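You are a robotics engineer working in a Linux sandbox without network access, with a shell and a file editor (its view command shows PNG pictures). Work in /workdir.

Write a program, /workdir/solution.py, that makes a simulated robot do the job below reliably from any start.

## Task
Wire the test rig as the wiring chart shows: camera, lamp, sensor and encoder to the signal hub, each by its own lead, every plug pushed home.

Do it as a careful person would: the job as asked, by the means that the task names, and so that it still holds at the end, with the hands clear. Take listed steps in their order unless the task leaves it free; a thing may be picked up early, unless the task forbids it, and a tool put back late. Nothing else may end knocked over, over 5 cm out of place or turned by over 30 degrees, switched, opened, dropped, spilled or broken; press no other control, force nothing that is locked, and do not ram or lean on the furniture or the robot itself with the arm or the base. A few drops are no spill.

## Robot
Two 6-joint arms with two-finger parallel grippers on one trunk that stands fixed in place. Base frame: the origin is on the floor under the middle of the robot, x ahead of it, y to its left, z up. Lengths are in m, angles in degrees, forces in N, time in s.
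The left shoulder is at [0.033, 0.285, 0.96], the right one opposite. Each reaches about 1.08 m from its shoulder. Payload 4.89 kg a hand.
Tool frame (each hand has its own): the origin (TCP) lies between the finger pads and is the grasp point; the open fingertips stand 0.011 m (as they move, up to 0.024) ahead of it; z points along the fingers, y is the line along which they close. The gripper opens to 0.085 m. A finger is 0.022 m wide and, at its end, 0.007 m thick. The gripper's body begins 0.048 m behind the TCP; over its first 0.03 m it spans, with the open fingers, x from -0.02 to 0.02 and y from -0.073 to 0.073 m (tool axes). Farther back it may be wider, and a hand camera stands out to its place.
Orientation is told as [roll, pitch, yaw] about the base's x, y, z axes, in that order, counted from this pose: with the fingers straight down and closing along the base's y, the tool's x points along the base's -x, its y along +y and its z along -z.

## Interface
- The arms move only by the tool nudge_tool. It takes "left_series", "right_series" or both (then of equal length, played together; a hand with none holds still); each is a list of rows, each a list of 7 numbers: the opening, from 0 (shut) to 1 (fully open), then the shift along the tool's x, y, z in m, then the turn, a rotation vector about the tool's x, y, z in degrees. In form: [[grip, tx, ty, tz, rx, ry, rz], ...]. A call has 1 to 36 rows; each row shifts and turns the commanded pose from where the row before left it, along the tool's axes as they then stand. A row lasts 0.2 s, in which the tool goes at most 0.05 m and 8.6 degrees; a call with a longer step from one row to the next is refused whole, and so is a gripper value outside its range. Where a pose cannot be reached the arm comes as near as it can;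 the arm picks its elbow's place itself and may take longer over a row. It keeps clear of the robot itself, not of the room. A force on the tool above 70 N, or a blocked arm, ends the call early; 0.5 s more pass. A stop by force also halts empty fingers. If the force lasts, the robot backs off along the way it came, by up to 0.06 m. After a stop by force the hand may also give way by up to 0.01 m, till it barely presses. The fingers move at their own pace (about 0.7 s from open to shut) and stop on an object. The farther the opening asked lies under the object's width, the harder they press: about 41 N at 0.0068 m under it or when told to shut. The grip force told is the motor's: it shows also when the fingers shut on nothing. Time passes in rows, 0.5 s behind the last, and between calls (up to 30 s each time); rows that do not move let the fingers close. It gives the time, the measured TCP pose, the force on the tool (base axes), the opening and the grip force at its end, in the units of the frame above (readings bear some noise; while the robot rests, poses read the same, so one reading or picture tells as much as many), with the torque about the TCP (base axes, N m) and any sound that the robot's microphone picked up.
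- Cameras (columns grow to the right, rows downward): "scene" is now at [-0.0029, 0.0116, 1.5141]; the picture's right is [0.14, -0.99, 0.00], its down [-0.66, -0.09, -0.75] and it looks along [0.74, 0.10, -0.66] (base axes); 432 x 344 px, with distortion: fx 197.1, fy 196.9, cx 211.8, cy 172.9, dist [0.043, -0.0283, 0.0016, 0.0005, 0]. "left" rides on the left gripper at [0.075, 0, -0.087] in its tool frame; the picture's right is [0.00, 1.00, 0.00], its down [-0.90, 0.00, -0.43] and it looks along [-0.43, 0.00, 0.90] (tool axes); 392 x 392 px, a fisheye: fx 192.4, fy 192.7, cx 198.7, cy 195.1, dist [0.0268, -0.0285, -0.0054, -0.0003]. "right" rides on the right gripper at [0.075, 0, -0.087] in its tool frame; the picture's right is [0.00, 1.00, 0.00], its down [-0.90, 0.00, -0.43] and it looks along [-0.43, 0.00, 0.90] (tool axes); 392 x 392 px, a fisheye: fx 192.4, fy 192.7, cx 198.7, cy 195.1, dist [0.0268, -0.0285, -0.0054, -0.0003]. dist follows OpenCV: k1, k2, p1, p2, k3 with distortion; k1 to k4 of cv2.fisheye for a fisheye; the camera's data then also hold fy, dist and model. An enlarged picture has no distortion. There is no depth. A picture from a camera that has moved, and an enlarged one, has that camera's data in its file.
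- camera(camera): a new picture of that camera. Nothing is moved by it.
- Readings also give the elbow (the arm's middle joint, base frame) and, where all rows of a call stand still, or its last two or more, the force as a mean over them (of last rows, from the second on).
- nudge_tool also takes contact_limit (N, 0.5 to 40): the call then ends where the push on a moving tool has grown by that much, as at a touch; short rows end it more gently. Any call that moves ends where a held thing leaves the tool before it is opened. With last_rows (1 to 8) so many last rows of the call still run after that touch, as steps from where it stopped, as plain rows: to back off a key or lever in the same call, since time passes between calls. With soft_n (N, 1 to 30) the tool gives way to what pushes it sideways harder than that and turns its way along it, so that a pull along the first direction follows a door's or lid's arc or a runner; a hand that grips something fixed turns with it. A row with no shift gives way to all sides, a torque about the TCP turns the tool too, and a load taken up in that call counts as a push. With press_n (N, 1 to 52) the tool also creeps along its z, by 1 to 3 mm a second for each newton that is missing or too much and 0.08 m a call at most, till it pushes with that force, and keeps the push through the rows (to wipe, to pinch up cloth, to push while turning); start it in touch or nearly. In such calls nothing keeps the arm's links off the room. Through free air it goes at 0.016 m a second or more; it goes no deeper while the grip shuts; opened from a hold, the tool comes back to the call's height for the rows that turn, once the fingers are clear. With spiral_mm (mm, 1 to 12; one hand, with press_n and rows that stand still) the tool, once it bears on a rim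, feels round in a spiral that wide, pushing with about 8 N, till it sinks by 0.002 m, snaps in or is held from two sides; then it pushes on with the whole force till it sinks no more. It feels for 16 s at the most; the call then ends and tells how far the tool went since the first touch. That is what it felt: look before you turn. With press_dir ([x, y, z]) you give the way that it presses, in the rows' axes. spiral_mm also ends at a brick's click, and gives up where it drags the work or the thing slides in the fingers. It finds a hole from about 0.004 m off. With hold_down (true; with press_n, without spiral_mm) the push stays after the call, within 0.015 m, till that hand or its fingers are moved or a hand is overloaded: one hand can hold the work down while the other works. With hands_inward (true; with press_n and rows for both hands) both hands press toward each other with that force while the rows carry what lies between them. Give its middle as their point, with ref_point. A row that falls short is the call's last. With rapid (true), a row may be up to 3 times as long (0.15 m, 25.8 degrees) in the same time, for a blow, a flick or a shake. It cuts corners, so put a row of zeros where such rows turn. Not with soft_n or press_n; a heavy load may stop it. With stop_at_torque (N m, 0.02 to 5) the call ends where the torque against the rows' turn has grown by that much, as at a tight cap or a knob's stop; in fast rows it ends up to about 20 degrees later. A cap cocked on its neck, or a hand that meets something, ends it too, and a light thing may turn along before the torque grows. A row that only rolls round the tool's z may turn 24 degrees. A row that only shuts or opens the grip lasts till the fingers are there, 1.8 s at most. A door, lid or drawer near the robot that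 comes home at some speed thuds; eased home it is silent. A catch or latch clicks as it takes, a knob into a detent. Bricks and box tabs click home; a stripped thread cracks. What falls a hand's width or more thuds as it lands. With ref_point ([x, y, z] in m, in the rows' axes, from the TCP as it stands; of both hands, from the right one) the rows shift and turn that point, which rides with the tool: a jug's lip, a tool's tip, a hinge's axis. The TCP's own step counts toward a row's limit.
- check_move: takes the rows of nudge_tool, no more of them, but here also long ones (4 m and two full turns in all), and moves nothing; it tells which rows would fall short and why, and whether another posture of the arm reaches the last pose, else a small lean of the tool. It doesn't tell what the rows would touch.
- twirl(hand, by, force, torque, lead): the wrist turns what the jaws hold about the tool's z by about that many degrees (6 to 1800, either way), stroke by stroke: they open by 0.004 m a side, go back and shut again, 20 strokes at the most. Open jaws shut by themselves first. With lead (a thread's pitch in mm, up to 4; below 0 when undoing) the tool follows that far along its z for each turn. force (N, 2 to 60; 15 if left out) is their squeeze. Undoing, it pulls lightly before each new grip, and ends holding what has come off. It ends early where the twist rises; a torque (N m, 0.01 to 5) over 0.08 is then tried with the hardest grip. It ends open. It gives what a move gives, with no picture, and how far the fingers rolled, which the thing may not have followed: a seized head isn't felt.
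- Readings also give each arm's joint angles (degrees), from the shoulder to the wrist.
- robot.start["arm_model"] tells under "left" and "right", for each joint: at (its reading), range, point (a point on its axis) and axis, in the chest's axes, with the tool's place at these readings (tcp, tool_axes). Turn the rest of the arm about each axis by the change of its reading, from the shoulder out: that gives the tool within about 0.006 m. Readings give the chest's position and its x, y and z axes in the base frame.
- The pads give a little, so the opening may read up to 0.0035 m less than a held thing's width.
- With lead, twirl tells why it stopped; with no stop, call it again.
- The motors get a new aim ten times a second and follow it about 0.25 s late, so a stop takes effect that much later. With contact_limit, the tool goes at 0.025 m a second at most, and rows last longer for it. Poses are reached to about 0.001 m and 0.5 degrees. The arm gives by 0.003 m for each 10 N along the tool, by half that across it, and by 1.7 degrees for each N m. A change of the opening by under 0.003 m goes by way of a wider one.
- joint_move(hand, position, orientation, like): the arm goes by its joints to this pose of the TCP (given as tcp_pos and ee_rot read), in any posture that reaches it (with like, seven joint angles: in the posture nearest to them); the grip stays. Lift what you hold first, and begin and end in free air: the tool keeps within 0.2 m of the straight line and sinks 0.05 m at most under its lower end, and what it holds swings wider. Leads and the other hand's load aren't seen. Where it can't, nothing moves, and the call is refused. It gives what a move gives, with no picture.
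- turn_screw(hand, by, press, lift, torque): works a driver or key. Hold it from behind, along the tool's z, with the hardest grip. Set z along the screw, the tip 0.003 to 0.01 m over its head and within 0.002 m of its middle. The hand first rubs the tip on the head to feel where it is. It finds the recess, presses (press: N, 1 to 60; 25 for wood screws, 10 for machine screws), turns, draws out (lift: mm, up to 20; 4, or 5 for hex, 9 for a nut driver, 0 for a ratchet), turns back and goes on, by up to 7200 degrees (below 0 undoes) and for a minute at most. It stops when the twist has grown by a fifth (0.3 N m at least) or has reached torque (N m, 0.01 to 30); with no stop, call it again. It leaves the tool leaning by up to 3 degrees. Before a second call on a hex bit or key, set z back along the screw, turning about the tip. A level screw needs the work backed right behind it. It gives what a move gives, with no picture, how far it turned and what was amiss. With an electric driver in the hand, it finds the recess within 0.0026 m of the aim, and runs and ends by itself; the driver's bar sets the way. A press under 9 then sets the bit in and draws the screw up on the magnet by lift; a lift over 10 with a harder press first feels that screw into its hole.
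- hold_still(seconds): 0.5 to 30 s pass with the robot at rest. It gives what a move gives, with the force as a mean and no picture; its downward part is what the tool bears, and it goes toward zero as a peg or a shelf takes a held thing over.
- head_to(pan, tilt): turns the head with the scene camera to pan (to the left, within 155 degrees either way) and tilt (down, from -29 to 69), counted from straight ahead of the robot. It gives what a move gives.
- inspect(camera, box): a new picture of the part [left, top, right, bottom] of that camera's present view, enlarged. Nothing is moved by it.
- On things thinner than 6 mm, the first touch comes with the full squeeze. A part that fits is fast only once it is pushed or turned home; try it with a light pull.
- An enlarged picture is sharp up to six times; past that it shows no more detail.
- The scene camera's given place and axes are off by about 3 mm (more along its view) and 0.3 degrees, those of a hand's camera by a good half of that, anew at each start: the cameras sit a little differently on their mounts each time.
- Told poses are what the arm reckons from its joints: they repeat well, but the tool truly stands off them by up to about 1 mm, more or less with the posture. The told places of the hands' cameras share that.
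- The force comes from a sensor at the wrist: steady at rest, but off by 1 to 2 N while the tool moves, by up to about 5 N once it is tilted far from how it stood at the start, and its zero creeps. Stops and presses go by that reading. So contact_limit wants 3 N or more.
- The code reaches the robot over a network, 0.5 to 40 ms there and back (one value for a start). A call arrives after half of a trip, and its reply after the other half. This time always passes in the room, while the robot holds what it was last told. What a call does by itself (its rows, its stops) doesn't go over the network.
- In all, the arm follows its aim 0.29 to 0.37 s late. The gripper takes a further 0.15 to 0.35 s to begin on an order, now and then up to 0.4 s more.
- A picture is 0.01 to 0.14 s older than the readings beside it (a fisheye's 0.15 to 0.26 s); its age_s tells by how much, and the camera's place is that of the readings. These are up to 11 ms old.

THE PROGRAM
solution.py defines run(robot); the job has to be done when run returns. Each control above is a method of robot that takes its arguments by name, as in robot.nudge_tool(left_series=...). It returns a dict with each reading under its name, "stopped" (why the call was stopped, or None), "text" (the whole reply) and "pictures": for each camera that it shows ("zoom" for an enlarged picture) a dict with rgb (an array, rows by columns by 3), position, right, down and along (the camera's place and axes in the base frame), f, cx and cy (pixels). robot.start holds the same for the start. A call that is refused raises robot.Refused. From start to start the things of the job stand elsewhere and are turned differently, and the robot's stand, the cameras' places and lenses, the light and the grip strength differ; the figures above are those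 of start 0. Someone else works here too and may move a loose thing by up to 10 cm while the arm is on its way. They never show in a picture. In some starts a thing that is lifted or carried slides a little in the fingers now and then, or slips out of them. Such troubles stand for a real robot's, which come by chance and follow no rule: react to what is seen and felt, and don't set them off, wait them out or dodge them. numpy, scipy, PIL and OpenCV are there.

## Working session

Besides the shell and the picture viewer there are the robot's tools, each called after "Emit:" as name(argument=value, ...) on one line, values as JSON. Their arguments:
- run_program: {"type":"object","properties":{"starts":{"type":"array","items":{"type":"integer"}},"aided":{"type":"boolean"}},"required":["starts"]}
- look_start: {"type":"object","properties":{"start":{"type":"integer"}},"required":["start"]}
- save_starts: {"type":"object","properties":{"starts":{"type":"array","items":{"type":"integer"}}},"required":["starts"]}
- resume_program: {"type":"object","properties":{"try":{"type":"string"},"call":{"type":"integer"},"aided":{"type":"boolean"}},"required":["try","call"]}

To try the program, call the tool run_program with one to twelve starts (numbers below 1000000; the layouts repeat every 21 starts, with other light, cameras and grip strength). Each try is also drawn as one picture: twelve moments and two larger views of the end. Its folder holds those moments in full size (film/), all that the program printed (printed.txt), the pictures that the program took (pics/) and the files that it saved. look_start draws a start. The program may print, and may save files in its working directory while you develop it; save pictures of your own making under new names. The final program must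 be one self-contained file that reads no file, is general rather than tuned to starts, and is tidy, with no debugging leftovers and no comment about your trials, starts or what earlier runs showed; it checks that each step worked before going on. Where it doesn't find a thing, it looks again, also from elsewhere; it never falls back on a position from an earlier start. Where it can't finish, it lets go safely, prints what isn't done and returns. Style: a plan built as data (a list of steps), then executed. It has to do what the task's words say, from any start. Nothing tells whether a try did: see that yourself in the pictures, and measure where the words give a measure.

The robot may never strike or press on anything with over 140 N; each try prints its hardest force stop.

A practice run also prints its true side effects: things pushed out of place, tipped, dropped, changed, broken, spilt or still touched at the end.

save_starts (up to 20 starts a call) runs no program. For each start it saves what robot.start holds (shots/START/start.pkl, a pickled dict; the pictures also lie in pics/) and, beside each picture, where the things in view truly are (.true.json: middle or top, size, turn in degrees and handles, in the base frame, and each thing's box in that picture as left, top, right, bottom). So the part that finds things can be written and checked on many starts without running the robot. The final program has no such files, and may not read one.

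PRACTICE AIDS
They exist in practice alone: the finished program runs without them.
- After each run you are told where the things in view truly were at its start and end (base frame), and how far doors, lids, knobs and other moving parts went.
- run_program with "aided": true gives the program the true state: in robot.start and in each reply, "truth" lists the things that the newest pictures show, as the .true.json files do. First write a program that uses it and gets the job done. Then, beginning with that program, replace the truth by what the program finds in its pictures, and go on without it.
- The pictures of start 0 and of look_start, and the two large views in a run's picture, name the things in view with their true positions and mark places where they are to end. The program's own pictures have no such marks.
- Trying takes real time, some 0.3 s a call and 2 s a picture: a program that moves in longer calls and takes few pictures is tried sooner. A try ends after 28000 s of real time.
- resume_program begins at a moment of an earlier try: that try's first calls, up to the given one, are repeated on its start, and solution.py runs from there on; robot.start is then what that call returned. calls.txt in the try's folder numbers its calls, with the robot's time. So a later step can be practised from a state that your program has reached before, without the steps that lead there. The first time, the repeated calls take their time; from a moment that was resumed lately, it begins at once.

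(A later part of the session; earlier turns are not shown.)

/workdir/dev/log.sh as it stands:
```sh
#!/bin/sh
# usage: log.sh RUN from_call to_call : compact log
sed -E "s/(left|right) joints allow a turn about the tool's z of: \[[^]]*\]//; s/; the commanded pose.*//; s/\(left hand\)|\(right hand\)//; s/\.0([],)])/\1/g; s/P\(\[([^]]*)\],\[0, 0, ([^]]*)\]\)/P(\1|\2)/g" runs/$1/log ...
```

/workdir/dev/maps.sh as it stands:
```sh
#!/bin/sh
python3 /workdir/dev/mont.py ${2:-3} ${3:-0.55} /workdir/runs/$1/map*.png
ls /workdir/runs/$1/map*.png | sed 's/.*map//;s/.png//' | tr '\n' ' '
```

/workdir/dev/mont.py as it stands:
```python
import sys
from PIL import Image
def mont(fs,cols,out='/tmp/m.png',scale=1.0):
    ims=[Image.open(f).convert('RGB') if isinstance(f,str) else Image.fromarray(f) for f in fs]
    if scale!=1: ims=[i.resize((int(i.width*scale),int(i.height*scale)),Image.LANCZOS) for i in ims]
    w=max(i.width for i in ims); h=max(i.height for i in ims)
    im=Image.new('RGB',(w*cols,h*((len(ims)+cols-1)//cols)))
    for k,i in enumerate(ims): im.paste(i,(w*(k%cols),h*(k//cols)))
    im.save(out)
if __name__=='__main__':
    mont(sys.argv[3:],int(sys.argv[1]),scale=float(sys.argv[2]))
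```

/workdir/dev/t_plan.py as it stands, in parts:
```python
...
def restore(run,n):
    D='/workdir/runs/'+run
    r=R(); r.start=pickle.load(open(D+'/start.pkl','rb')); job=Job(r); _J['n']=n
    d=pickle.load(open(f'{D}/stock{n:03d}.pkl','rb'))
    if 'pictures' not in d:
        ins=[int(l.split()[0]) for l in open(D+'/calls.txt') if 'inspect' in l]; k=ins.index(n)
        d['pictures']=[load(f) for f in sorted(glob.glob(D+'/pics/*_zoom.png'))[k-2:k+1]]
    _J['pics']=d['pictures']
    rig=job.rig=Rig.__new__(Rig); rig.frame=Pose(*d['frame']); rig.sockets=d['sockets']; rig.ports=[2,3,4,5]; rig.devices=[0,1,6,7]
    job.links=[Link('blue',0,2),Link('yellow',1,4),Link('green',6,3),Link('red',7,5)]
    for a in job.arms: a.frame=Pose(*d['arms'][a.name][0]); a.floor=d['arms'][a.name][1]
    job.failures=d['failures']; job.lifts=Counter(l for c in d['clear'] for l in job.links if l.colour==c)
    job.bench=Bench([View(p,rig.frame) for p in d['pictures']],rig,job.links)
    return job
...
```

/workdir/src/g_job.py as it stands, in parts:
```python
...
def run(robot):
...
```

Emit:
run_program(starts=[0,3,5,6,7,12], aided=true)

```text
start 0: the program ran to its end; ended at 368 s after 196 calls; force stops 0; side effects: none; picture: runs/011_start0/film.png
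truly, at the start (base frame, m): blue lead middle [0.682, -0.098, 0.743]; blue plug middle [0.728, 0.022, 0.747], turned 170.0 degrees; blue plug middle [0.68, 0.031, 0.747], turned 170.0 degrees; yellow lead middle [0.745, -0.258, 0.743]; yellow plug middle [0.789, -0.137, 0.747], turned 171.0 degrees; yellow plug middle [0.742, -0.129, 0.747], turned 171.0 degrees; green lead middle [0.778, 0.22, 0.743]; green plug middle [0.75, 0.095, 0.747], turned -2.0 degrees; green plug middle [0.798, 0.093, 0.747], turned -2.0 degrees; red lead middle [0.665, 0.292, 0.743]; red plug middle [0.648, 0.164, 0.747], turned 3.0 degrees; red plug middle [0.696, 0.167, 0.747], turned 3.0 degrees
truly, at the end (base frame, m): blue lead middle [0.688, 0.182, 0.755]; blue plug middle [0.809, 0.09, 0.77], turned 90.0 degrees; blue plug middle [0.807, 0.274, 0.771], turned 91.0 degrees; yellow lead middle [0.705, 0.089, 0.765]; yellow plug middle [0.809, -0.01, 0.77], turned 90.0 degrees; yellow plug middle [0.809, 0.185, 0.77], turned 90.0 degrees; green lead middle [0.712, -0.057, 0.758]; green plug middle [0.809, 0.04, 0.77], turned 90.0 degrees; green plug middle [0.808, -0.155, 0.77], turned 90.0 degrees; red lead middle [0.695, -0.144, 0.756]; red plug middle [0.809, -0.245, 0.77], turned 90.0 degrees; red plug middle [0.809, -0.06, 0.77], turned 90.0 degrees; wash bowl middle [0.7, 0.62, 0.938], turned 180.0 degrees
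all leads are connected as the chart shows

start 3: the program ran to its end; ended at 699 s after 385 calls; force stops 0; side effects: green lead a on the floor; green lead b on the floor; picture: runs/011_start3/film.png
truly, at the start (base frame, m): blue lead middle [0.715, -0.139, 0.743]; blue plug middle [0.723, -0.007, 0.747], turned -150.0 degrees; blue plug middle [0.681, -0.031, 0.747], turned -150.0 degrees; yellow lead middle [0.764, -0.285, 0.743]; yellow plug middle [0.791, -0.159, 0.747], turned 179.0 degrees; yellow plug middle [0.743, -0.158, 0.747], turned 179.0 degrees; green lead middle [0.689, 0.199, 0.743]; green plug middle [0.725, 0.082, 0.747], turned 35.0 degrees; green plug middle [0.773, 0.095, 0.747], turned 27.0 degrees; red lead middle [0.606, 0.236, 0.742]; red plug middle [0.669, 0.125, 0.747], turned 40.0 degrees; red plug middle [0.706, 0.155, 0.747], turned 38.0 degrees; wash bowl middle [0.7, 0.62, 0.938], turned 180.0 degrees
truly, at the end (base frame, m): blue lead middle [0.695, 0.178, 0.751]; blue plug middle [0.809, 0.089, 0.77], turned 90.0 degrees; blue plug middle [0.808, 0.273, 0.77], turned 94.0 degrees; yellow lead middle [0.733, 0.056, 0.759]; yellow plug middle [0.809, 0.185, 0.77], turned 90.0 degrees; yellow plug middle [0.809, -0.01, 0.77], turned 69.0 degrees; green lead middle [0.453, 0.279, 0.019]; green plug middle [0.596, 0.206, 0.007], turned -120.0 degrees; green plug middle [0.335, 0.182, 0.007], turned 148.0 degrees; red lead middle [0.763, -0.205, 0.779]; red plug middle [0.808, -0.245, 0.771], turned 90.0 degrees; red plug middle [0.809, -0.061, 0.77], turned -91.0 degrees; wash bowl middle [0.7, 0.62, 0.938], turned 180.0 degrees
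setback: the yellow plug is not where it was seen
setback: the yellow plug is not where it was seen
setback: the yellow plug is not where it was seen
setback: the red plug is not where it was seen
setback: the red plug is not where it was seen
setback: the red plug is not where it was seen
setback: the red plug is not where it was seen
setback: the red cable is not where it was seen
setback: the red cable is not where it was seen
not done: the green lead

start 5: the program ran to its end; ended at 346 s after 198 calls; force stops 0; side effects: none; picture: runs/011_start5/film.png
truly, at the start (base frame, m): blue lead middle [0.676, -0.152, 0.743]; blue plug middle [0.714, -0.027, 0.747], turned 178.0 degrees; blue plug middle [0.666, -0.025, 0.747], turned 178.0 degrees; yellow lead middle [0.725, -0.258, 0.743]; yellow plug middle [0.764, -0.136, 0.747], turned 173.0 degrees; yellow plug middle [0.717, -0.13, 0.747], turned 173.0 degrees; green lead middle [0.787, 0.195, 0.743]; green plug middle [0.739, 0.083, 0.747], turned -24.0 degrees; green plug middle [0.783, 0.063, 0.747], turned -24.0 degrees; red lead middle [0.595, 0.251, 0.741]; red plug middle [0.651, 0.135, 0.747], turned 36.0 degrees; red plug middle [0.69, 0.163, 0.747], turned 36.0 degrees; wash bowl middle [0.7, 0.57, 0.938], turned 180.0 degrees
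truly, at the end (base frame, m): blue lead middle [0.688, 0.138, 0.754]; blue plug middle [0.809, 0.04, 0.77], turned 90.0 degrees; blue plug middle [0.805, 0.225, 0.771], turned 89.0 degrees; yellow lead middle [0.69, 0.037, 0.754]; yellow plug middle [0.809, -0.06, 0.77], turned 90.0 degrees; yellow plug middle [0.809, 0.135, 0.77], turned 90.0 degrees; green lead middle [0.698, -0.134, 0.755]; green plug middle [0.809, -0.205, 0.77], turned 90.0 degrees; green plug middle [0.809, -0.01, 0.769], turned 90.0 degrees; red lead middle [0.69, -0.201, 0.757]; red plug middle [0.808, -0.295, 0.77], turned 90.0 degrees; red plug middle [0.808, -0.11, 0.771], turned 90.0 degrees; wash bowl middle [0.7, 0.57, 0.938], turned 180.0 degrees
all leads are connected as the chart shows

start 6: the program ran to its end; ended at 467 s after 247 calls; force stops 0; side effects: none; picture: runs/011_start6/film.png
truly, at the start (base frame, m): blue lead middle [0.729, -0.121, 0.743]; blue plug middle [0.78, -0.002, 0.747], turned -166.0 degrees; blue plug middle [0.734, -0.013, 0.747], turned -166.0 degrees; yellow lead middle [0.789, -0.31, 0.743]; yellow plug middle [0.766, -0.179, 0.747], turned -147.0 degrees; yellow plug middle [0.726, -0.206, 0.747], turned -147.0 degrees; green lead middle [0.735, 0.205, 0.743]; green plug middle [0.734, 0.076, 0.747], turned 10.0 degrees; green plug middle [0.781, 0.085, 0.747], turned 10.0 degrees; red lead middle [0.631, 0.175, 0.743]; red plug middle [0.635, 0.046, 0.747], turned 13.0 degrees; red plug middle [0.682, 0.057, 0.747], turned 13.0 degrees; wash bowl middle [0.7, 0.57, 0.938], turned 180.0 degrees
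truly, at the end (base frame, m): blue lead middle [0.694, 0.154, 0.753]; blue plug middle [0.809, 0.04, 0.77], turned 90.0 degrees; blue plug middle [0.808, 0.225, 0.77], turned 90.0 degrees; yellow lead middle [0.693, 0.049, 0.754]; yellow plug middle [0.809, -0.06, 0.77], turned 90.0 degrees; yellow plug middle [0.809, 0.135, 0.77], turned 90.0 degrees; green lead middle [0.723, -0.115, 0.762]; green plug middle [0.808, -0.204, 0.77], turned 112.0 degrees; green plug middle [0.809, -0.011, 0.77], turned 91.0 degrees; red lead middle [0.696, -0.198, 0.771]; red plug middle [0.809, -0.11, 0.77], turned -21.0 degrees; red plug middle [0.809, -0.295, 0.77], turned -44.0 degrees; wash bowl middle [0.7, 0.57, 0.938], turned 180.0 degrees
setback: a lead lies over the red plug
setback: a lead lies over the red plug
setback: the red cable is not where it was seen
setback: the fingers came down on something
all leads are connected as the chart shows

start 7: the program ran to its end; ended at 407 s after 228 calls; force stops 0; side effects: none; picture: runs/011_start7/film.png
truly, at the start (base frame, m): blue lead middle [0.67, -0.04, 0.743]; blue plug middle [0.725, 0.077, 0.747], turned 166.0 degrees; blue plug middle [0.678, 0.089, 0.747], turned 166.0 degrees; yellow lead middle [0.736, -0.169, 0.743]; yellow plug middle [0.789, -0.052, 0.747], turned 166.0 degrees; yellow plug middle [0.743, -0.04, 0.747], turned 166.0 degrees; green lead middle [0.741, 0.291, 0.743]; green plug middle [0.738, 0.162, 0.747], turned 9.0 degrees; green plug middle [0.785, 0.17, 0.747], turned 9.0 degrees; red lead middle [0.632, 0.324, 0.743]; red plug middle [0.648, 0.197, 0.747], turned 18.0 degrees; red plug middle [0.694, 0.212, 0.747], turned 18.0 degrees; wash bowl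 middle [0.7, 0.67, 0.938], turned 180.0 degrees
truly, at the end (base frame, m): blue lead middle [0.69, 0.234, 0.754]; blue plug middle [0.809, 0.14, 0.77], turned 90.0 degrees; blue plug middle [0.808, 0.325, 0.771], turned 90.0 degrees; yellow lead middle [0.69, 0.139, 0.754]; yellow plug middle [0.809, 0.04, 0.77], turned 89.0 degrees; yellow plug middle [0.809, 0.235, 0.77], turned 90.0 degrees; green lead middle [0.702, -0.006, 0.763]; green plug middle [0.809, -0.105, 0.77], turned 89.0 degrees; green plug middle [0.808, 0.089, 0.77], turned -13.0 degrees; red lead middle [0.714, -0.117, 0.763]; red plug middle [0.809, -0.195, 0.77], turned -90.0 degrees; red plug middle [0.809, -0.01, 0.77], turned 90.0 degrees; wash bowl middle [0.7, 0.67, 0.938], turned 180.0 degrees
all leads are connected as the chart shows

start 12: the program ran to its end; ended at 412 s after 225 calls; force stops 0; side effects: none; picture: runs/011_start12/film.png
truly, at the start (base frame, m): blue lead middle [0.733, -0.142, 0.743]; blue plug middle [0.749, -0.012, 0.747], turned -171.0 degrees; blue plug middle [0.702, -0.02, 0.747], turned -171.0 degrees; yellow lead middle [0.822, -0.209, 0.743]; yellow plug middle [0.816, -0.08, 0.747], turned -166.0 degrees; yellow plug middle [0.769, -0.091, 0.747], turned -166.0 degrees; green lead middle [0.829, 0.161, 0.744]; green plug middle [0.763, 0.058, 0.747], turned -33.0 degrees; green plug middle [0.803, 0.032, 0.747], turned -33.0 degrees; red lead middle [0.785, 0.242, 0.743]; red plug middle [0.687, 0.158, 0.747], turned -38.0 degrees; red plug middle [0.725, 0.128, 0.747], turned -38.0 degrees; wash bowl middle [0.75, 0.67, 0.938], turned 180.0 degrees
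truly, at the end (base frame, m): blue lead middle [0.739, 0.239, 0.755]; blue plug middle [0.859, 0.14, 0.77], turned 90.0 degrees; blue plug middle [0.858, 0.324, 0.771], turned 91.0 degrees; yellow lead middle [0.744, 0.162, 0.764]; yellow plug middle [0.858, 0.041, 0.77], turned 87.0 degrees; yellow plug middle [0.855, 0.235, 0.77], turned 89.0 degrees; green lead middle [0.741, 0.0, 0.757]; green plug middle [0.859, 0.09, 0.77], turned -90.0 degrees; green plug middle [0.859, -0.105, 0.77], turned -90.0 degrees; red lead middle [0.741, -0.093, 0.754]; red plug middle [0.859, -0.195, 0.77], turned 90.0 degrees; red plug middle [0.859, -0.01, 0.77], turned 90.0 degrees; wash bowl middle [0.75, 0.67, 0.938], turned 180.0 degrees
setback: the green cable is not where it was seen
setback: the green cable is not where it was seen
setback: the green cable is not in the fingers
all leads are connected as the chart shows
```

```bash
cd /workdir; dev/log.sh 011_start5 0 70; grep -n "in {0" runs/011_start5/log.txt | cut -c1-80; tail -1 runs/011_start5/log.txt
```

```text
#2 t=3.5 find_rig
#12 stock front -0.238
       blue in {} loose [(-158, 11, 84), (-110, 10, 84)]
       yellow in {} loose [(-60, -99, 84), (-107, -93, 84)]
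       green in {} loose [(-43, 97, -116), (-87, 116, -116)]
       red in {} loose [(-135, 197, -52), (-174, 169, -52)]
#12 t=5.5 centre_camera left
#14 t=11.0 sight_rig left
#16 t=13.0 feel_bench left
      #19 left S([-198.2, 88.4, 24.3],0.1,-0.2) F[-0.2, 0.5, 0.4] gap 0.0256 stopped in row 5 : LIMIT
#20 t=21.3 centre_camera right
#22 t=25.1 sight_rig right
#24 t=27.1 feel_bench right
      #27 right S([-197.6, 87.7, 24.6],-0.1,-0.1) F[-0.1, 0.2, 1.1] gap 0.0248 stopped in row 5 : LIMIT
#28 t=35.5 connect blue 9
      option 0.70 left plug_in
#28 t=35.5 grip_plug left blue P(-158, 11, 7.5|84) 20
      #30 fit P([-157.6, 11.4, 7],[-0.2, -0.5, 88]) d=P([0.4, -0.4, -0.5],[-0.2, -0.5, 4]) fill 1.00 cov 0.00 m 0.085
#33 t=44.9 carry_plug left P(-50, 260.2, 30|0)
#34 t=51.3 plug_in left blue 0
      #35 fit P([-51, 261.6, 30],[0.1, -2.8, 0.7]) d=P([-0.7, 0.2, 0.5],[-0, -2.9, 0.4]) fill 1.00 cov 0.00 m 0.024
      ring [0, 0.4, 0.1]
      #37 left S([-21.8, 260.4, 50.9],-0.1,16.3) F[-2.4, 0.1, 2.6] gap 0.0152 heard: snap stopped in row 17 : LIMIT
#43 stock front -0.238
       blue in {0: 0.2} loose [(-73, 22, -36)]
       yellow in {} loose [(-60, -99, 84), (-108, -93, 84)]
       green in {} loose [(-87, 116, -116), (-42, 98, -116)]
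       red in {} loose [(-135, 197, -52), (-174, 169, -52)]
      option 0.09 left plug_in
#43 t=62.1 grip_plug left blue P(-73, 22, 7.5|-36) 20
      #45 fit P([-72.4, 23.6, 7.4],[0.1, -0, -40.1]) d=P([-0.5, 1.7, -0.1],[0.1, -0, -4.1]) fill 1.00 cov 0.00 m 0.084
#48 t=73.0 carry_plug left P(-50, 74.9, 30|0)
#49 t=76.6 plug_in left blue 2
      #50 fit P([-49.5, 75.3, 29.6],[-1, 0.5, -0.2]) d=P([-0, 0.1, 0.5],[-0.3, 0.5, -0]) fill 0.64 cov 0.00 m 0.022
      ring [0, 0.7, -0]
      #52 left S([-23.8, 75.4, 50.9],0.2,20.2) F[-1.3, -0.6, -0.8] gap 0.0152 heard: snap stopped in row 18 : LIMIT
#58 stock front -0.238
       yellow in {} loose [(-60, -99, 84), (-108, -93, 84)]
       green in {} loose [(-43, 96, -116), (-87, 117, -116)]
       red in {} loose [(-135, 197, -52), (-173, 168, -52)]
#58 t=88.2 connect yellow 9
      option 1.30 right plug_in
#58 t=88.2 grip_plug right yellow P(-60, -99, 7.5|84) 20
      #60 fit P([-59.9, -97.7, 7.4],[-0.5, -0.5, 82.8]) d=P([1.4, 0, -0.1],[-0.5, -0.5, -1.2]) fill 1.00 cov 0.00 m 0.086
#63 t=99.2 carry_plug right P(-50, -25.1, 30|0)
#64 t=104.3 plug_in right yellow 4
      #65 fit P([-51.3, -25.5, 30.1],[-0.1, -1.5, 0.7]) d=P([-0.8, -0.3, 0.4],[-0.1, -1.5, 0.3]) fill 0.99 cov 0.00 m 0.024
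      ring [0, 0.4, 0.1]
      #67 right S([-21.7, -24.4, 51.8],-0.5,17.2) F[-1.4, -0.2, -0.3] gap 0.0147 heard: snap stopped in row 17 : LIMIT
27:       blue in {0: 0.2} loose [(-73, 22, -36)]
frames P([835.9, -30.5, 740.6],[0.0, 0.0, -0.1]) [('P([823.3, -36.0, 739.6],[0.0, 0.0, 0.1])', 0.7, np.float64(-0.6)), ('P([824.1, -35.9, 739.2],[0.0, 0.0, 0.0])', 1.1, np.float64(0.4))] end 345.5 198
```

```bash
cd /workdir && grep -E "yellow in|plug_in right yellow|plug_in left yellow" runs/011_start12/log.txt | cut -c1-120; for r in 0 3 5 6 7 12; do tail -1 runs/011_start$r/log.txt | sed -E 's/P\([^)]*\)//g'; done; dev/maps.sh 011_start3 4 0.5
```

```text
       yellow in {} loose [(-60, -143, 108), (-106, -155, 108)]
       yellow in {} loose [(-106, -155, 108), (-60, -143, 108)]
       yellow in {} loose [(-60, -143, 108), (-106, -155, 108)]
#64 t=106.9 plug_in right yellow 4
       yellow in {4: -0.6} loose [(-194, -54, 116)]
#79 t=137.7 plug_in left yellow 1
       yellow in {4: -0.5, 1: -0.1} loose []
       yellow in {4: -0.4, 1: -3.1} loose []
       yellow in {4: -0.4, 1: -3.0} loose []
       yellow in {4: -0.4, 1: -3.1} loose []
       yellow in {4: -0.4, 1: -3.0} loose []
       yellow in {4: -0.5, 1: -3.1} loose []
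       yellow in {4: -0.4, 1: -2.9} loose []
       yellow in {4: -0.5, 1: -3.0} loose []
       yellow in {4: -0.4, 1: -3.0} loose []
       yellow in {4: -0.5, 1: -3.1} loose []
       yellow in {4: -0.4, 1: -3.1} loose []
frames  [('', -0.9, np.float64(-0.1)), ('', -2.0, np.float64(-2.9))] end 367.9 196
frames  [('', 0.1, np.float64(-2.3)), ('', -0.5, np.float64(0.2))] end 699.0 385
frames  [('', 0.7, np.float64(-0.6)), ('', 1.1, np.float64(0.4))] end 345.5 198
frames  [('', -0.8, np.float64(0.9)), ('', 1.8, np.float64(-1.7))] end 466.7 247
frames  [('', 2.3, np.float64(2.1)), ('', -1.3, np.float64(2.5))] end 406.9 228
frames  [('', 0.9, np.float64(1.5)), ('', 1.8, np.float64(-1.0))] end 412.0 225
012 043 058 074 089 105 113 121 129 145 160 176 192 196 201 217 225 233 241 249 265 277 281 290 294 303 307 312 329 345 360 375 379 384 
```

View /tmp/m.png

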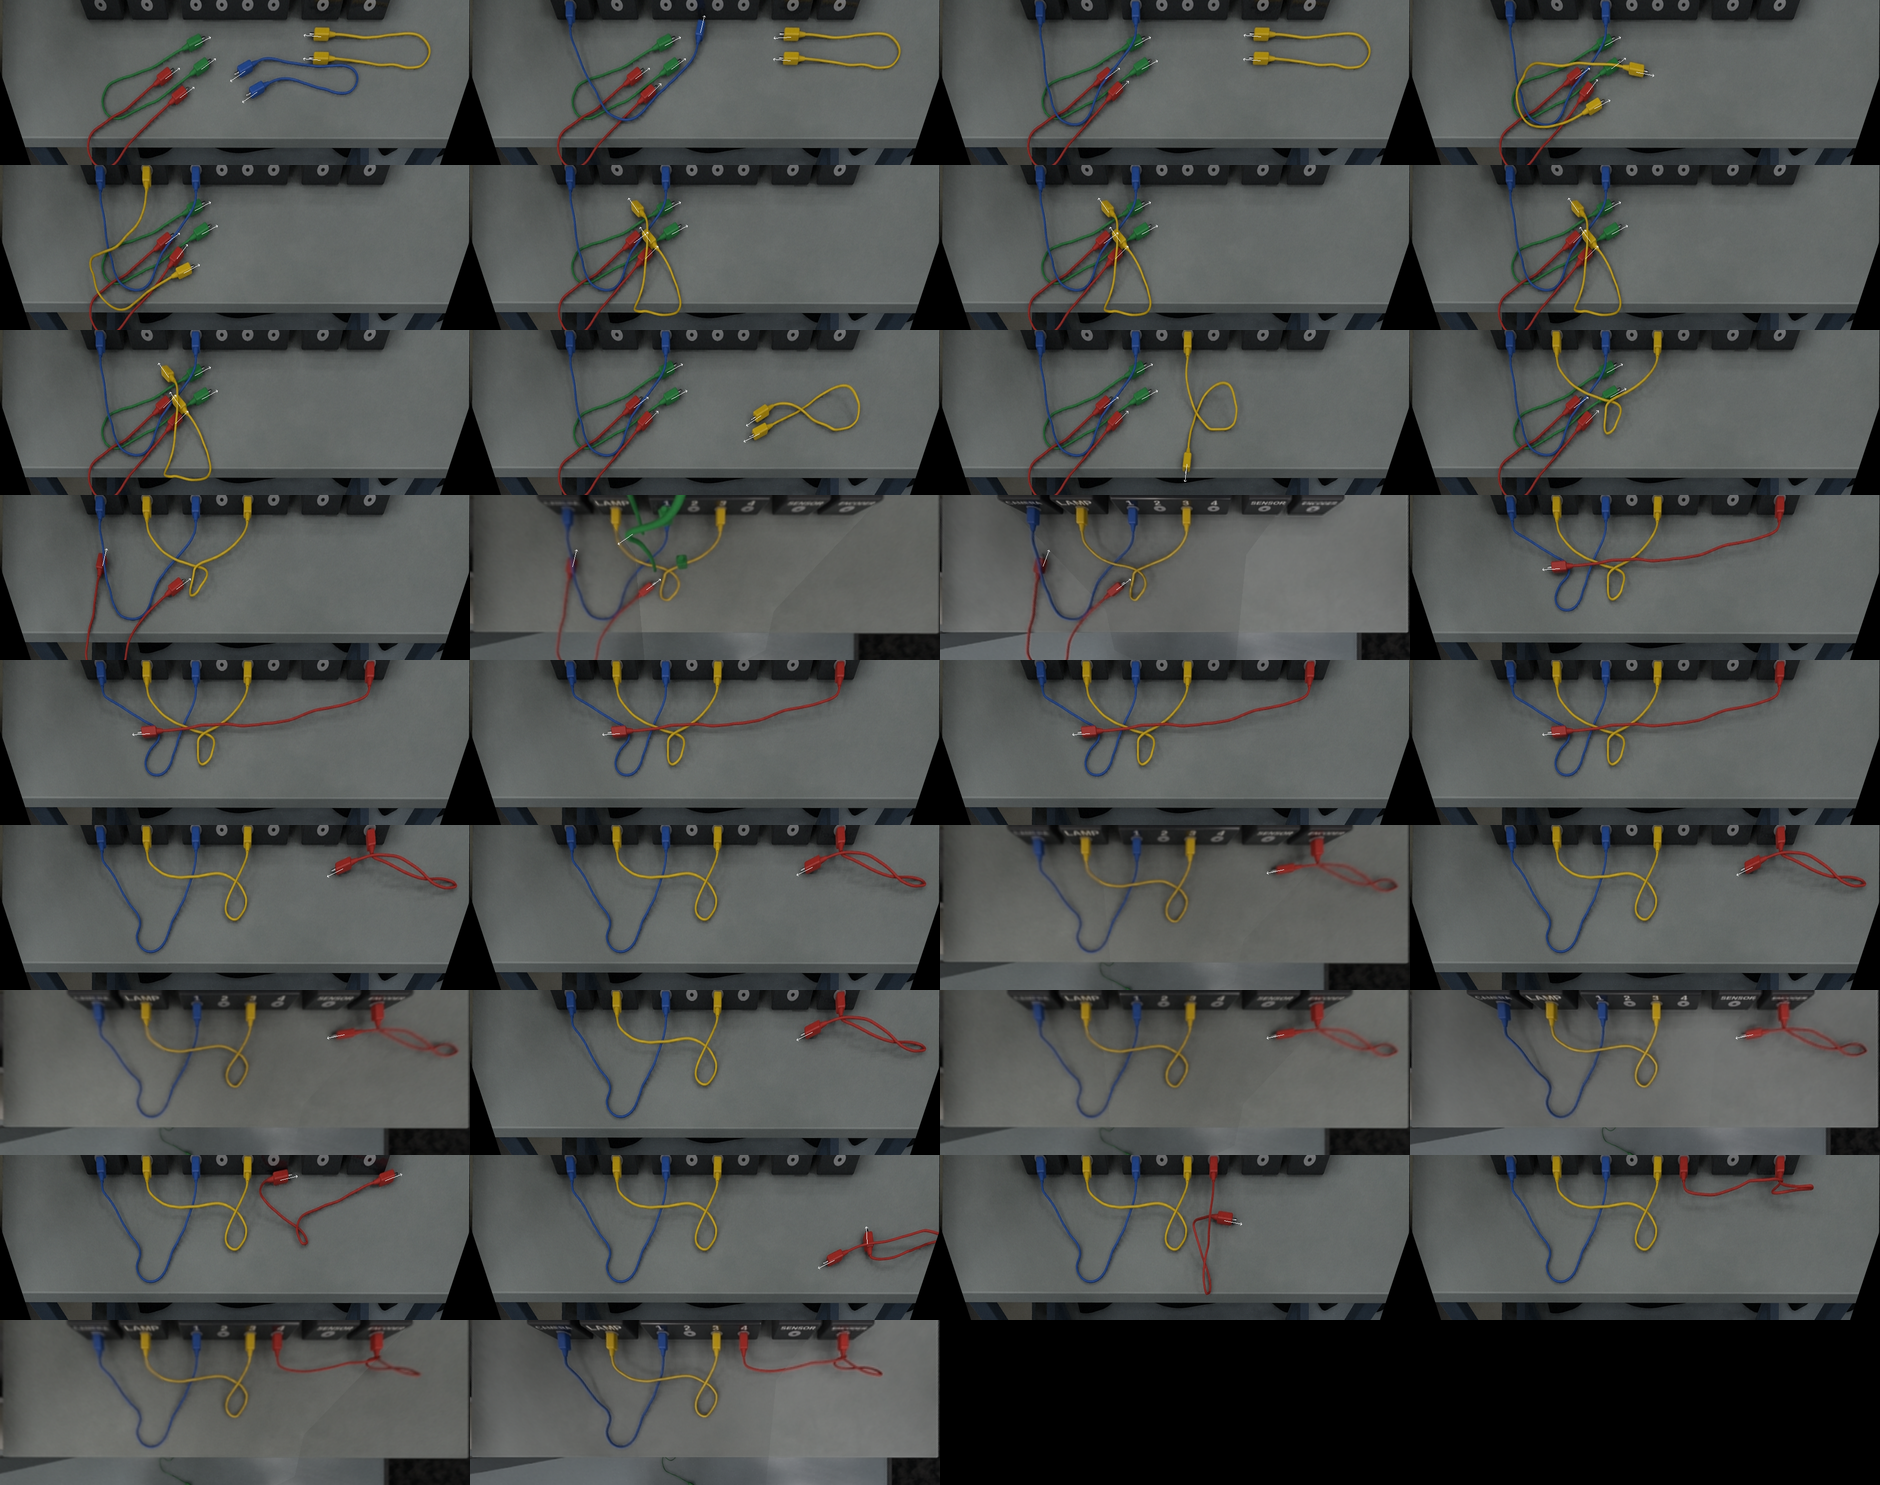

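```bash
cd /workdir && dev/log.sh 011_start3 56 106 | grep -vE "green in|red in"; dev/log.sh 011_start3 176 220 | grep -vE "yellow in"; sed -n '/^17[6-9] /p;/^18[0-9] /p;/^19[0-3] /p' runs/011_start3/calls.txt | cut -c1-150
```

```text
#58 stock front -0.236
       yellow in {} loose [(-33, -172, 84), (-81, -171, 84)]
#58 t=93.4 connect yellow 9
      option 5.14 right plug_in
      option 4.70 right lay_plug
      option 5.43 right lay_cable
      option 3.13 right update
#58 t=93.4 grip_cable right yellow Hold(c=0.06 right P(-64.3, -388, 2|-2) t=0 hang=0.262)
#63 t=104.2 lift_cable right yellow [S([-64.3, -438, 73.5],-2,0), S([-64.3, -438, 315.5],-2,0)]
#65 t=109.7 lay_cable right [S([-131.1, -45, 318.5],179.9,-0), S([-131.1, -45, 283.5],179.9,-0), S([-131.1, 49.4, 265.2],179.9,-0), S([-131.1, 133.2, 209.7],179.9,-0), S([-131.1, 188.7, 125.9],179.9,-
#68 t=123.7 update [yellow]
#74 stock front -0.236
       yellow in {} loose [(-104, 17, -100), (-177, 101, -60)]
      option 0.19 left plug_in
#74 t=133.5 grip_plug left yellow P(-104, 17, 7.5|-100) 20
      #76 fit P([-107.5, 14.3, 8],[-0.1, 6.6, -93.3]) d=P([3.3, -2.9, 0.5],[-0.1, 6.6, 6.7]) fill 1.00 cov 0.00 m 0.066
#79 t=145.2 carry_plug left P(-50, 169.8, 30|0)
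#80 t=151.2 plug_in left yellow 1
      #81 fit P([-49.7, 169.8, 31.3],[0.2, 0.2, -0.8]) d=P([0.3, -0, 0.1],[-0.1, 0.4, -0.4]) fill 1.00 cov 0.00 m 0.019
      ring [0, 0.8, 0.2]
      #83 left S([-23.2, 170.7, 47.2],0.2,26.7) F[0.1, 1, -0.3] gap 0.0148 heard: snap stopped in row 19 : LIMIT
#89 stock front -0.236
       yellow in {1: 0.5} loose [(-176, 102, -60)]
      option 12.01 left lay_cable
#89 t=163.8 grip_cable left yellow Hold(c=0.01 left P(-190.3, 281.3, 2|12.9) t=0 hang=0.000)
      #93 left S([-186.9, 273.7, 27.7],22.1,-0) F[-0.8, -0.1, 1.8] gap 0.016 stopped in row 2 : LIMIT
#94 t=174.0 lift_cable left yellow [S([-60, 169.9, 249.2],12.9,0)]
      #95 left S([-61.5, 170.7, 249.8],12.8,0.2) F[-1.3, -0.2, 0.1] gap 0.002 heard: pop 
#96 t=178.9 lay_cable left [S([-60, 169.9, 249.2],12.9,0), S([-60, 72.1, 223],12.9,0), S([-60, 0.6, 151.5],12.9,0), S([-60, -25.6, 53.7],12.9,0), S([-75, -25.6, 31.5],12.9,0)]
#105 stock front -0.236
       yellow in {} loose [(-54, 133, 36), (-112, 110, 36)]
      option 0.17 left plug_in
#105 t=192.7 grip_plug left yellow P(-54, 133, 7.5|36) 20
#176 stock front -0.236
       green in {} loose [(-45, 76, -60), (-94, 69, -60)]
       red in {} loose [(-146, 118, -44), (-115, 142, -52)]
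#176 t=327.0 connect green 9
      option 16.91 right plug_in
      option 18.32 left lay_plug
      option 13.98 left lay_cable
      option 3.42 left update
#176 t=327.0 grip_cable left green Hold(c=0.71 left P(-171.2, 261.2, 2|10) t=0 hang=0.262)
#181 t=337.3 lift_cable left green [S([-90, 311.2, 73.5],10,0), S([-90, 311.2, 315.5],10,0)]
#183 t=343.4 lay_cable left [S([-111.3, -89, 318.5],-3.3,0), S([-111.3, -89, 283.5],-3.3,0), S([-135.8, 2.2, 265.2],-3.3,0), S([-157.5, 83.1, 209.7],-3.3,0), S([-171.8, 136.7, 125.9],-3.3,0), S([-176.
#186 t=356.4 update [green]
#192 stock front -0.236
       green in {} loose []
       red in {} loose [(-148, 117, -52), (-101, 265, -12)]
#192 t=361.9 survey_by_hand left
      #196 fit P([-16.2, 260.1, 30],[0.1, 0, 0.1]) d=P([-1.2, 0.6, 0],[0.1, 0, 0.1]) fill 1.00 cov 0.00 m 0.105
      #196 fit P([-16, -25.5, 30],[-0.1, -0, -1]) d=P([-1, -0.6, -0],[-0.1, -0, -1]) fill 1.00 cov 0.00 m 0.093
      #196 fit P([-15.5, 170.1, 30],[0.3, -0, 0.8]) d=P([-0.5, 0.3, -0],[0.3, -0, 0.8]) fill 1.00 cov 0.00 m 0.095
#196 stock front -0.360
       blue in {0: -1.2} loose []
       green in {} loose [(-38, 145, 124)]
       red in {} loose [(-149, 117, -52), (-103, 265, -12)]
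#197 t=370.3 survey_by_hand right
      #201 fit P([-14.9, 75.4, 30],[0.3, -0, 0.8]) d=P([0.1, 0.3, -0],[0.3, -0, 0.8]) fill 1.00 cov 0.00 m 0.094
      #201 fit P([-14.8, 261.1, 30],[-0, 0.4, -1.4]) d=P([0.2, 1.6, 0],[-0, 0.4, -1.4]) fill 1.00 cov 0.00 m 0.118
      #201 fit P([-15.3, -25, 30],[0.3, 0, -0.1]) d=P([-0.3, -0.2, -0],[0.3, 0, -0.1]) fill 1.00 cov 0.00 m 0.090
      #201 fit P([-14.8, 170.7, 30],[0.2, 0.1, 0.4]) d=P([0.2, 0.8, 0],[0.2, 0.1, 0.4]) fill 1.00 cov 0.00 m 0.106
#201 stock front -0.360
       green in {} loose []
       red in {} loose [(-149, 117, -52), (-102, 264, -20)]
#202 t=378.0 connect red 9
      option 2.69 right plug_in
      option 4.61 left lay_plug
      option 5.36 left lay_cable
      option 3.10 left update
#202 t=378.0 grip_plug right red P(-149, 117, 7.5|-52) 20
      #204 fit P([-147.8, 117.5, 7.8],[0.2, -0.4, -50.7]) d=P([0.3, 1.3, 0.3],[0.2, -0.4, 1.3]) fill 1.00 cov 0.00 m 0.085
#207 t=388.8 carry_plug right P(-50, -260, 30|0)
#208 t=394.9 plug_in right red 7
      #209 fit P([-50.4, -259.7, 27.1],[0, -2, -0.1]) d=P([-1.3, 0, 0.3],[-0.1, -2.3, -0.2]) fill 0.96 cov 0.00 m 0.024
      ring [0, 0, 0.6]
      #211 right S([-21.6, -259.7, 50.2],0.3,16.7) F[-1.2, -0.7, -0.8] gap 0.0148 heard: snap stopped in row 17 : LIMIT
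#217 stock front -0.236
       green in {} loose []
       red in {7: 0.1} loose [(-107, 171, 92)]
      option 5.97 left plug_in
      option 8.42 left lay_plug
      option 12.05 right lay_cable
#217 t=406.1 grip_plug left red P(-107, 171, 7.5|92) 20
      #219 fit P([-111.8, 172.1, 7.7],[4.4, 4, 91.2]) d=P([1.3, 4.8, 0.2],[4.4, 4, -0.8]) fill 0.79 cov 0.16 m 0.026
>>> setback: the red plug is not where it was seen
176 327.1 s inspect
177 331.7 s nudge_tool
178 331.8 s inspect
179 334.5 s nudge_tool
180 335.8 s nudge_tool
181 337.3 s nudge_tool
182 343.4 s nudge_tool
183 343.5 s inspect
184 349.2 s nudge_tool
185 354.9 s nudge_tool
186 356.4 s nudge_tool
187 357.7 s nudge_tool
188 358.8 s nudge_tool
189 361.9 s nudge_tool
190 362.0 s inspect
191 362.0 s inspect
192 362.0 s inspect
193 366.1 s nudge_tool
```

```bash
cd /workdir && ls runs/011_start3/film | head -20; ls runs/011_start3/pics | wc -l; grep -n inspect runs/011_start3/calls.txt | awk '{print $1}' | cut -d: -f2 | awk '{print NR": "$1}' | awk '$2>=176 && $2<=201' | tr '\n' ';'; ls runs/011_start3/pics/*zoom.png | sed -n '1,3p'
```

```text
00_0s.png
01_28s.png
02_56s.png
03_93s.png
04_116s.png
05_168s.png
06_210s.png
07_303s.png
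08_378s.png
09_529s.png
10_623s.png
11_699s.png
308
63: 176;64: 178;65: 183;66: 190;67: 191;68: 192;69: 194;70: 195;71: 196;72: 199;73: 200;74: 201;runs/011_start3/pics/007_zoom.png
runs/011_start3/pics/008_zoom.png
runs/011_start3/pics/009_zoom.png
```

```bash
cd /workdir && cat > dev/pics.py <<'EOF'
"""usage: pics.py RUN cols scale call… : montage of the zoom pictures taken at these calls"""
import sys,glob,subprocess
D='/workdir/runs/'+sys.argv[1]
ins=[int(l.split()[0]) for l in open(D+'/calls.txt') if 'inspect' in l]
fs=sorted(glob.glob(D+'/pics/*_zoom.png'))
subprocess.run(['python3','/workdir/dev/mont.py',sys.argv[2],sys.argv[3]]+[fs[ins.index(int(n))] for n in sys.argv[4:]])
EOF
cat dev/mont.py; ls runs/011_start3/pics | sed -n '120,135p' | tr '\n' ' '; python3 dev/pics.py 011_start3 4 1 178 183 190 194 195 196 199 200
```

```text
import sys
from PIL import Image
def mont(fs,cols,out='/tmp/m.png',scale=1.0):
    ims=[Image.open(f).convert('RGB') if isinstance(f,str) else Image.fromarray(f) for f in fs]
    if scale!=1: ims=[i.resize((int(i.width*scale),int(i.height*scale)),Image.LANCZOS) for i in ims]
    w=max(i.width for i in ims); h=max(i.height for i in ims)
    im=Image.new('RGB',(w*cols,h*((len(ims)+cols-1)//cols)))
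    for k,i in enumerate(ims): im.paste(i,(w*(k%cols),h*(k//cols)))
    im.save(out)
if __name__=='__main__':
    mont(sys.argv[3:],int(sys.argv[1]),scale=float(sys.argv[2]))
192_zoom.png 193_zoom.json 193_zoom.png 194_zoom.json 194_zoom.png 196_zoom.json 196_zoom.png 203_zoom.json 203_zoom.png 210_zoom.json 210_zoom.png 211_zoom.json 211_zoom.png 212_zoom.json 212_zoom.png 214_zoom.json 
```

View /tmp/m.png

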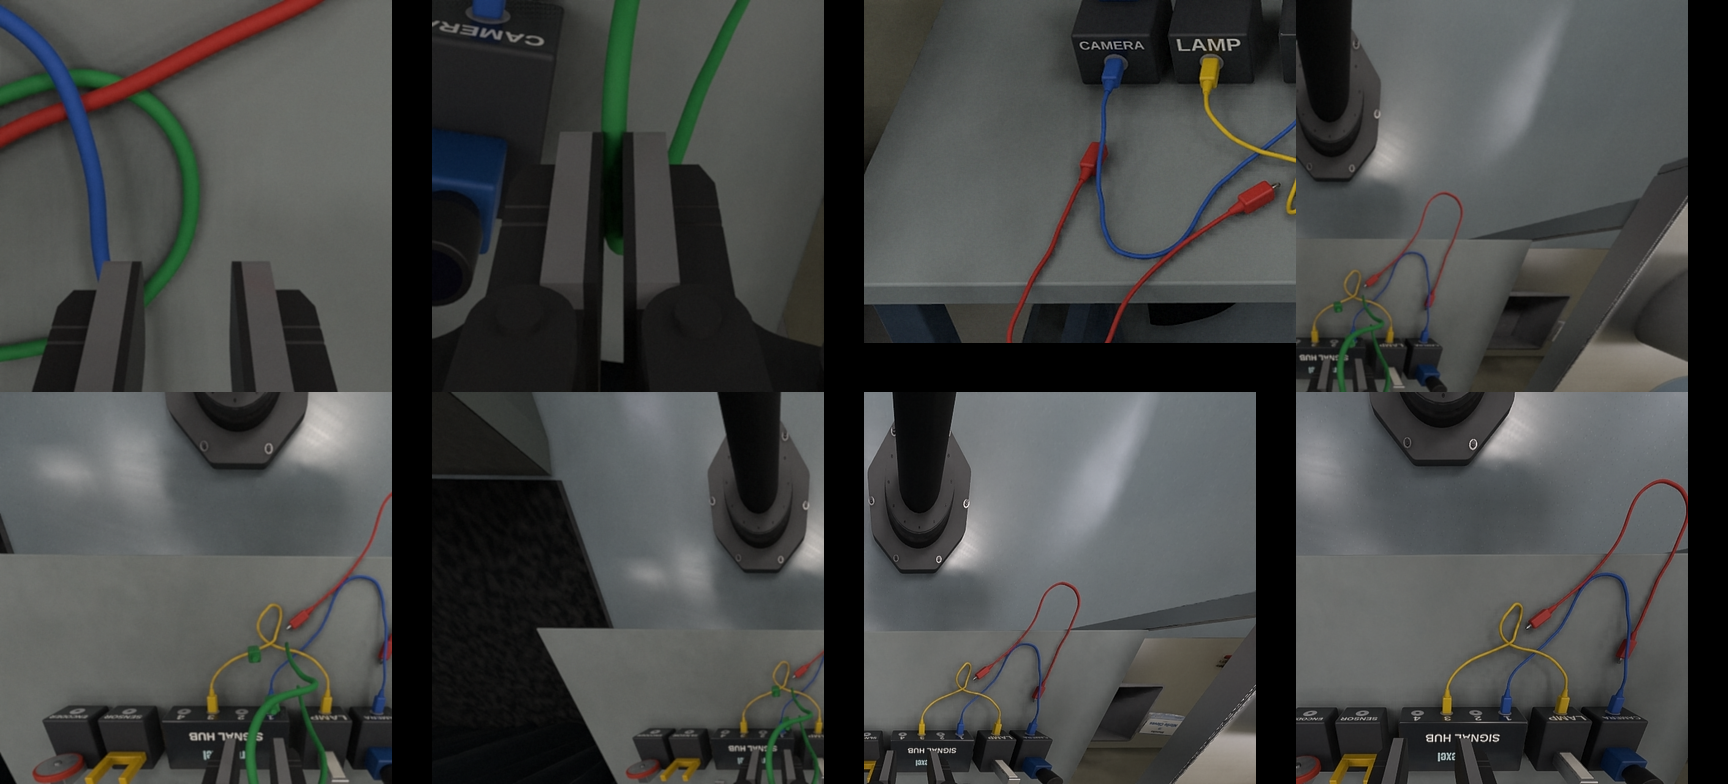

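```bash
cd /workdir && grep -B1 -h "setback" runs/011_start{3,6,12}/log.txt | grep -v "^--" | grep -vE "gap 0" | cut -c1-170 | sed -E 's/\.0([],)])/\1/g'; cat dev/t_show.py
```

```text
      #107 fit P([-54.2, 136, 7.6],[5.7, 9.8, 33]) d=P([1.6, 2.5, 0.1],[5.7, 9.8, -3]) fill 0.97 cov 0.00 m 0.025
>>> setback: the yellow plug is not where it was seen
      #115 fit P([-54, 136.1, 7.7],[4.7, 9.5, 32.7]) d=P([1.8, 2.5, 0.2],[4.7, 9.5, -3.3]) fill 0.97 cov 0.00 m 0.026
>>> setback: the yellow plug is not where it was seen
      #123 fit P([-54, 136.3, 7.5],[6.8, 8.8, 33]) d=P([2, 2.7, 0],[6.8, 8.8, -3]) fill 0.98 cov 0.00 m 0.026
>>> setback: the yellow plug is not where it was seen
      #219 fit P([-111.8, 172.1, 7.7],[4.4, 4, 91.2]) d=P([1.3, 4.8, 0.2],[4.4, 4, -0.8]) fill 0.79 cov 0.16 m 0.026
>>> setback: the red plug is not where it was seen
      #227 fit P([-114.2, 173.4, 8.2],[-4.9, -1.4, 96.6]) d=P([2.7, 7.1, 0.7],[-4.9, -1.4, 4.6]) fill 0.99 cov 0.00 m 0.030
>>> setback: the red plug is not where it was seen
      #235 fit P([-114.1, 173.1, 8.6],[-3.4, -0.6, 96.7]) d=P([2.3, 7, 1.1],[-3.4, -0.6, 4.7]) fill 0.98 cov 0.00 m 0.028
>>> setback: the red plug is not where it was seen
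      #243 fit P([-114.2, 173.4, 8.5],[5.6, -1, 97.2]) d=P([2.6, 7.1, 1],[5.6, -1, 5.2]) fill 0.99 cov 0.00 m 0.031
>>> setback: the red plug is not where it was seen
#282 t=515.5 grip_cable right red Hold(c=0.25 right P([-46.1, -350.6, 2],[0, 0, 65.5]) t=0 hang=0.000)
>>> setback: the red cable is not where it was seen
#295 t=533.3 grip_cable right red Hold(c=2.15 right P([-46.2, -351.4, 2],[0, 0, 63.6]) t=0 hang=0.000)
>>> setback: the red cable is not where it was seen
      #169 fit P([-167.5, -121.1, 7.2],[0.6, -1.3, -107.3]) d=P([1.2, -0.1, -0.3],[0.6, -1.3, 0.7]) fill 0.88 cov 0.10 m 0.070
>>> setback: a lead lies over the red plug
      #177 fit P([-167.4, -121.2, 7.1],[0.9, -1.1, -107.3]) d=P([1.2, -0, -0.4],[0.9, -1.1, 0.7]) fill 0.86 cov 0.13 m 0.071
>>> setback: a lead lies over the red plug
#183 t=342.8 grip_cable left red Hold(c=1.34 left P([-115, -49.3, 2],[0, 0, -88]) t=0 hang=0.082)
>>> setback: the red cable is not where it was seen
>>> setback: the fingers came down on something
#104 t=187.8 grip_cable right green Hold(c=0.16 right P([-119.1, -489.4, 2],[0, 0, -90]) t=0 hang=0.262)
>>> setback: the green cable is not where it was seen
#112 t=199.4 grip_cable right green Hold(c=0.66 right P([-118.8, -509.6, 2],[0, 0, -90]) t=0 hang=0.282)
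>>> setback: the green cable is not where it was seen
#125 t=221.7 lift_cable right green [S([-90, -510.1, 73.5],-66,0), S([-90, -510.1, 340.5],-66,0)]
>>> setback: the green cable is not in the fingers
"""usage: t_show.py RUN N [RUN N ...]: saved fit pictures with the fitted plug's corners"""
import sys,pickle,os; sys.path.insert(0,'/workdir/dev')
os.chdir('/tmp'); exec(open('/workdir/solution.py').read())
A=sys.argv[1:]; ims=[]
for run,n in zip(A[::2],A[1::2]):
    d=pickle.load(open(f'/workdir/runs/{run}/fit{int(n):03d}.pkl','rb'))
    v=View(d['picture'],Pose(*d['frame'])); im=v.rgb[...,::-1].copy()
    if 'camera' in d: v.pose=Pose(*d['camera'])
    p=Pose(*d['fit'])
    for c in product((-1,1),repeat=3): cv2.circle(im,tuple(int(x) for x in v.project(p.world(PLUG_HALF*c))),2,(255,255,255),-1)
    t=Pose(*d['tool'])
    for z in np.arange(-0.01,0.024,0.004): cv2.circle(im,tuple(int(x) for x in v.project(t.world([0.011,0,z]))),1,(0,255,255),-1)
    ims.append(cv2.resize(im,(330,330)))
cv2.imwrite('/tmp/m.png',np.hstack(ims))
```

```bash
cd /workdir && python3 dev/t_show.py 011_start3 107 011_start3 219 011_start3 227 011_start6 169 && cp /tmp/m.png /tmp/a.png && dev/maps.sh 011_start12 4 0.5 && cp /tmp/m.png /tmp/b.png && dev/maps.sh 011_start6 4 0.5 && python3 - <<'EOF'
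from PIL import Image
ims=[Image.open(f) for f in ('/tmp/a.png','/tmp/b.png','/tmp/m.png')]
im=Image.new('RGB',(max(i.width for i in ims),sum(i.height for i in ims))); y=0
for i in ims: im.paste(i,(0,y)); y+=i.height
im.save('/tmp/m.png')
EOF
```

```text
012 043 058 073 088 104 112 120 133 149 164 179 195 210 225 012 043 058 074 089 105 120 135 151 167 175 183 191 201 217 232 247 
```

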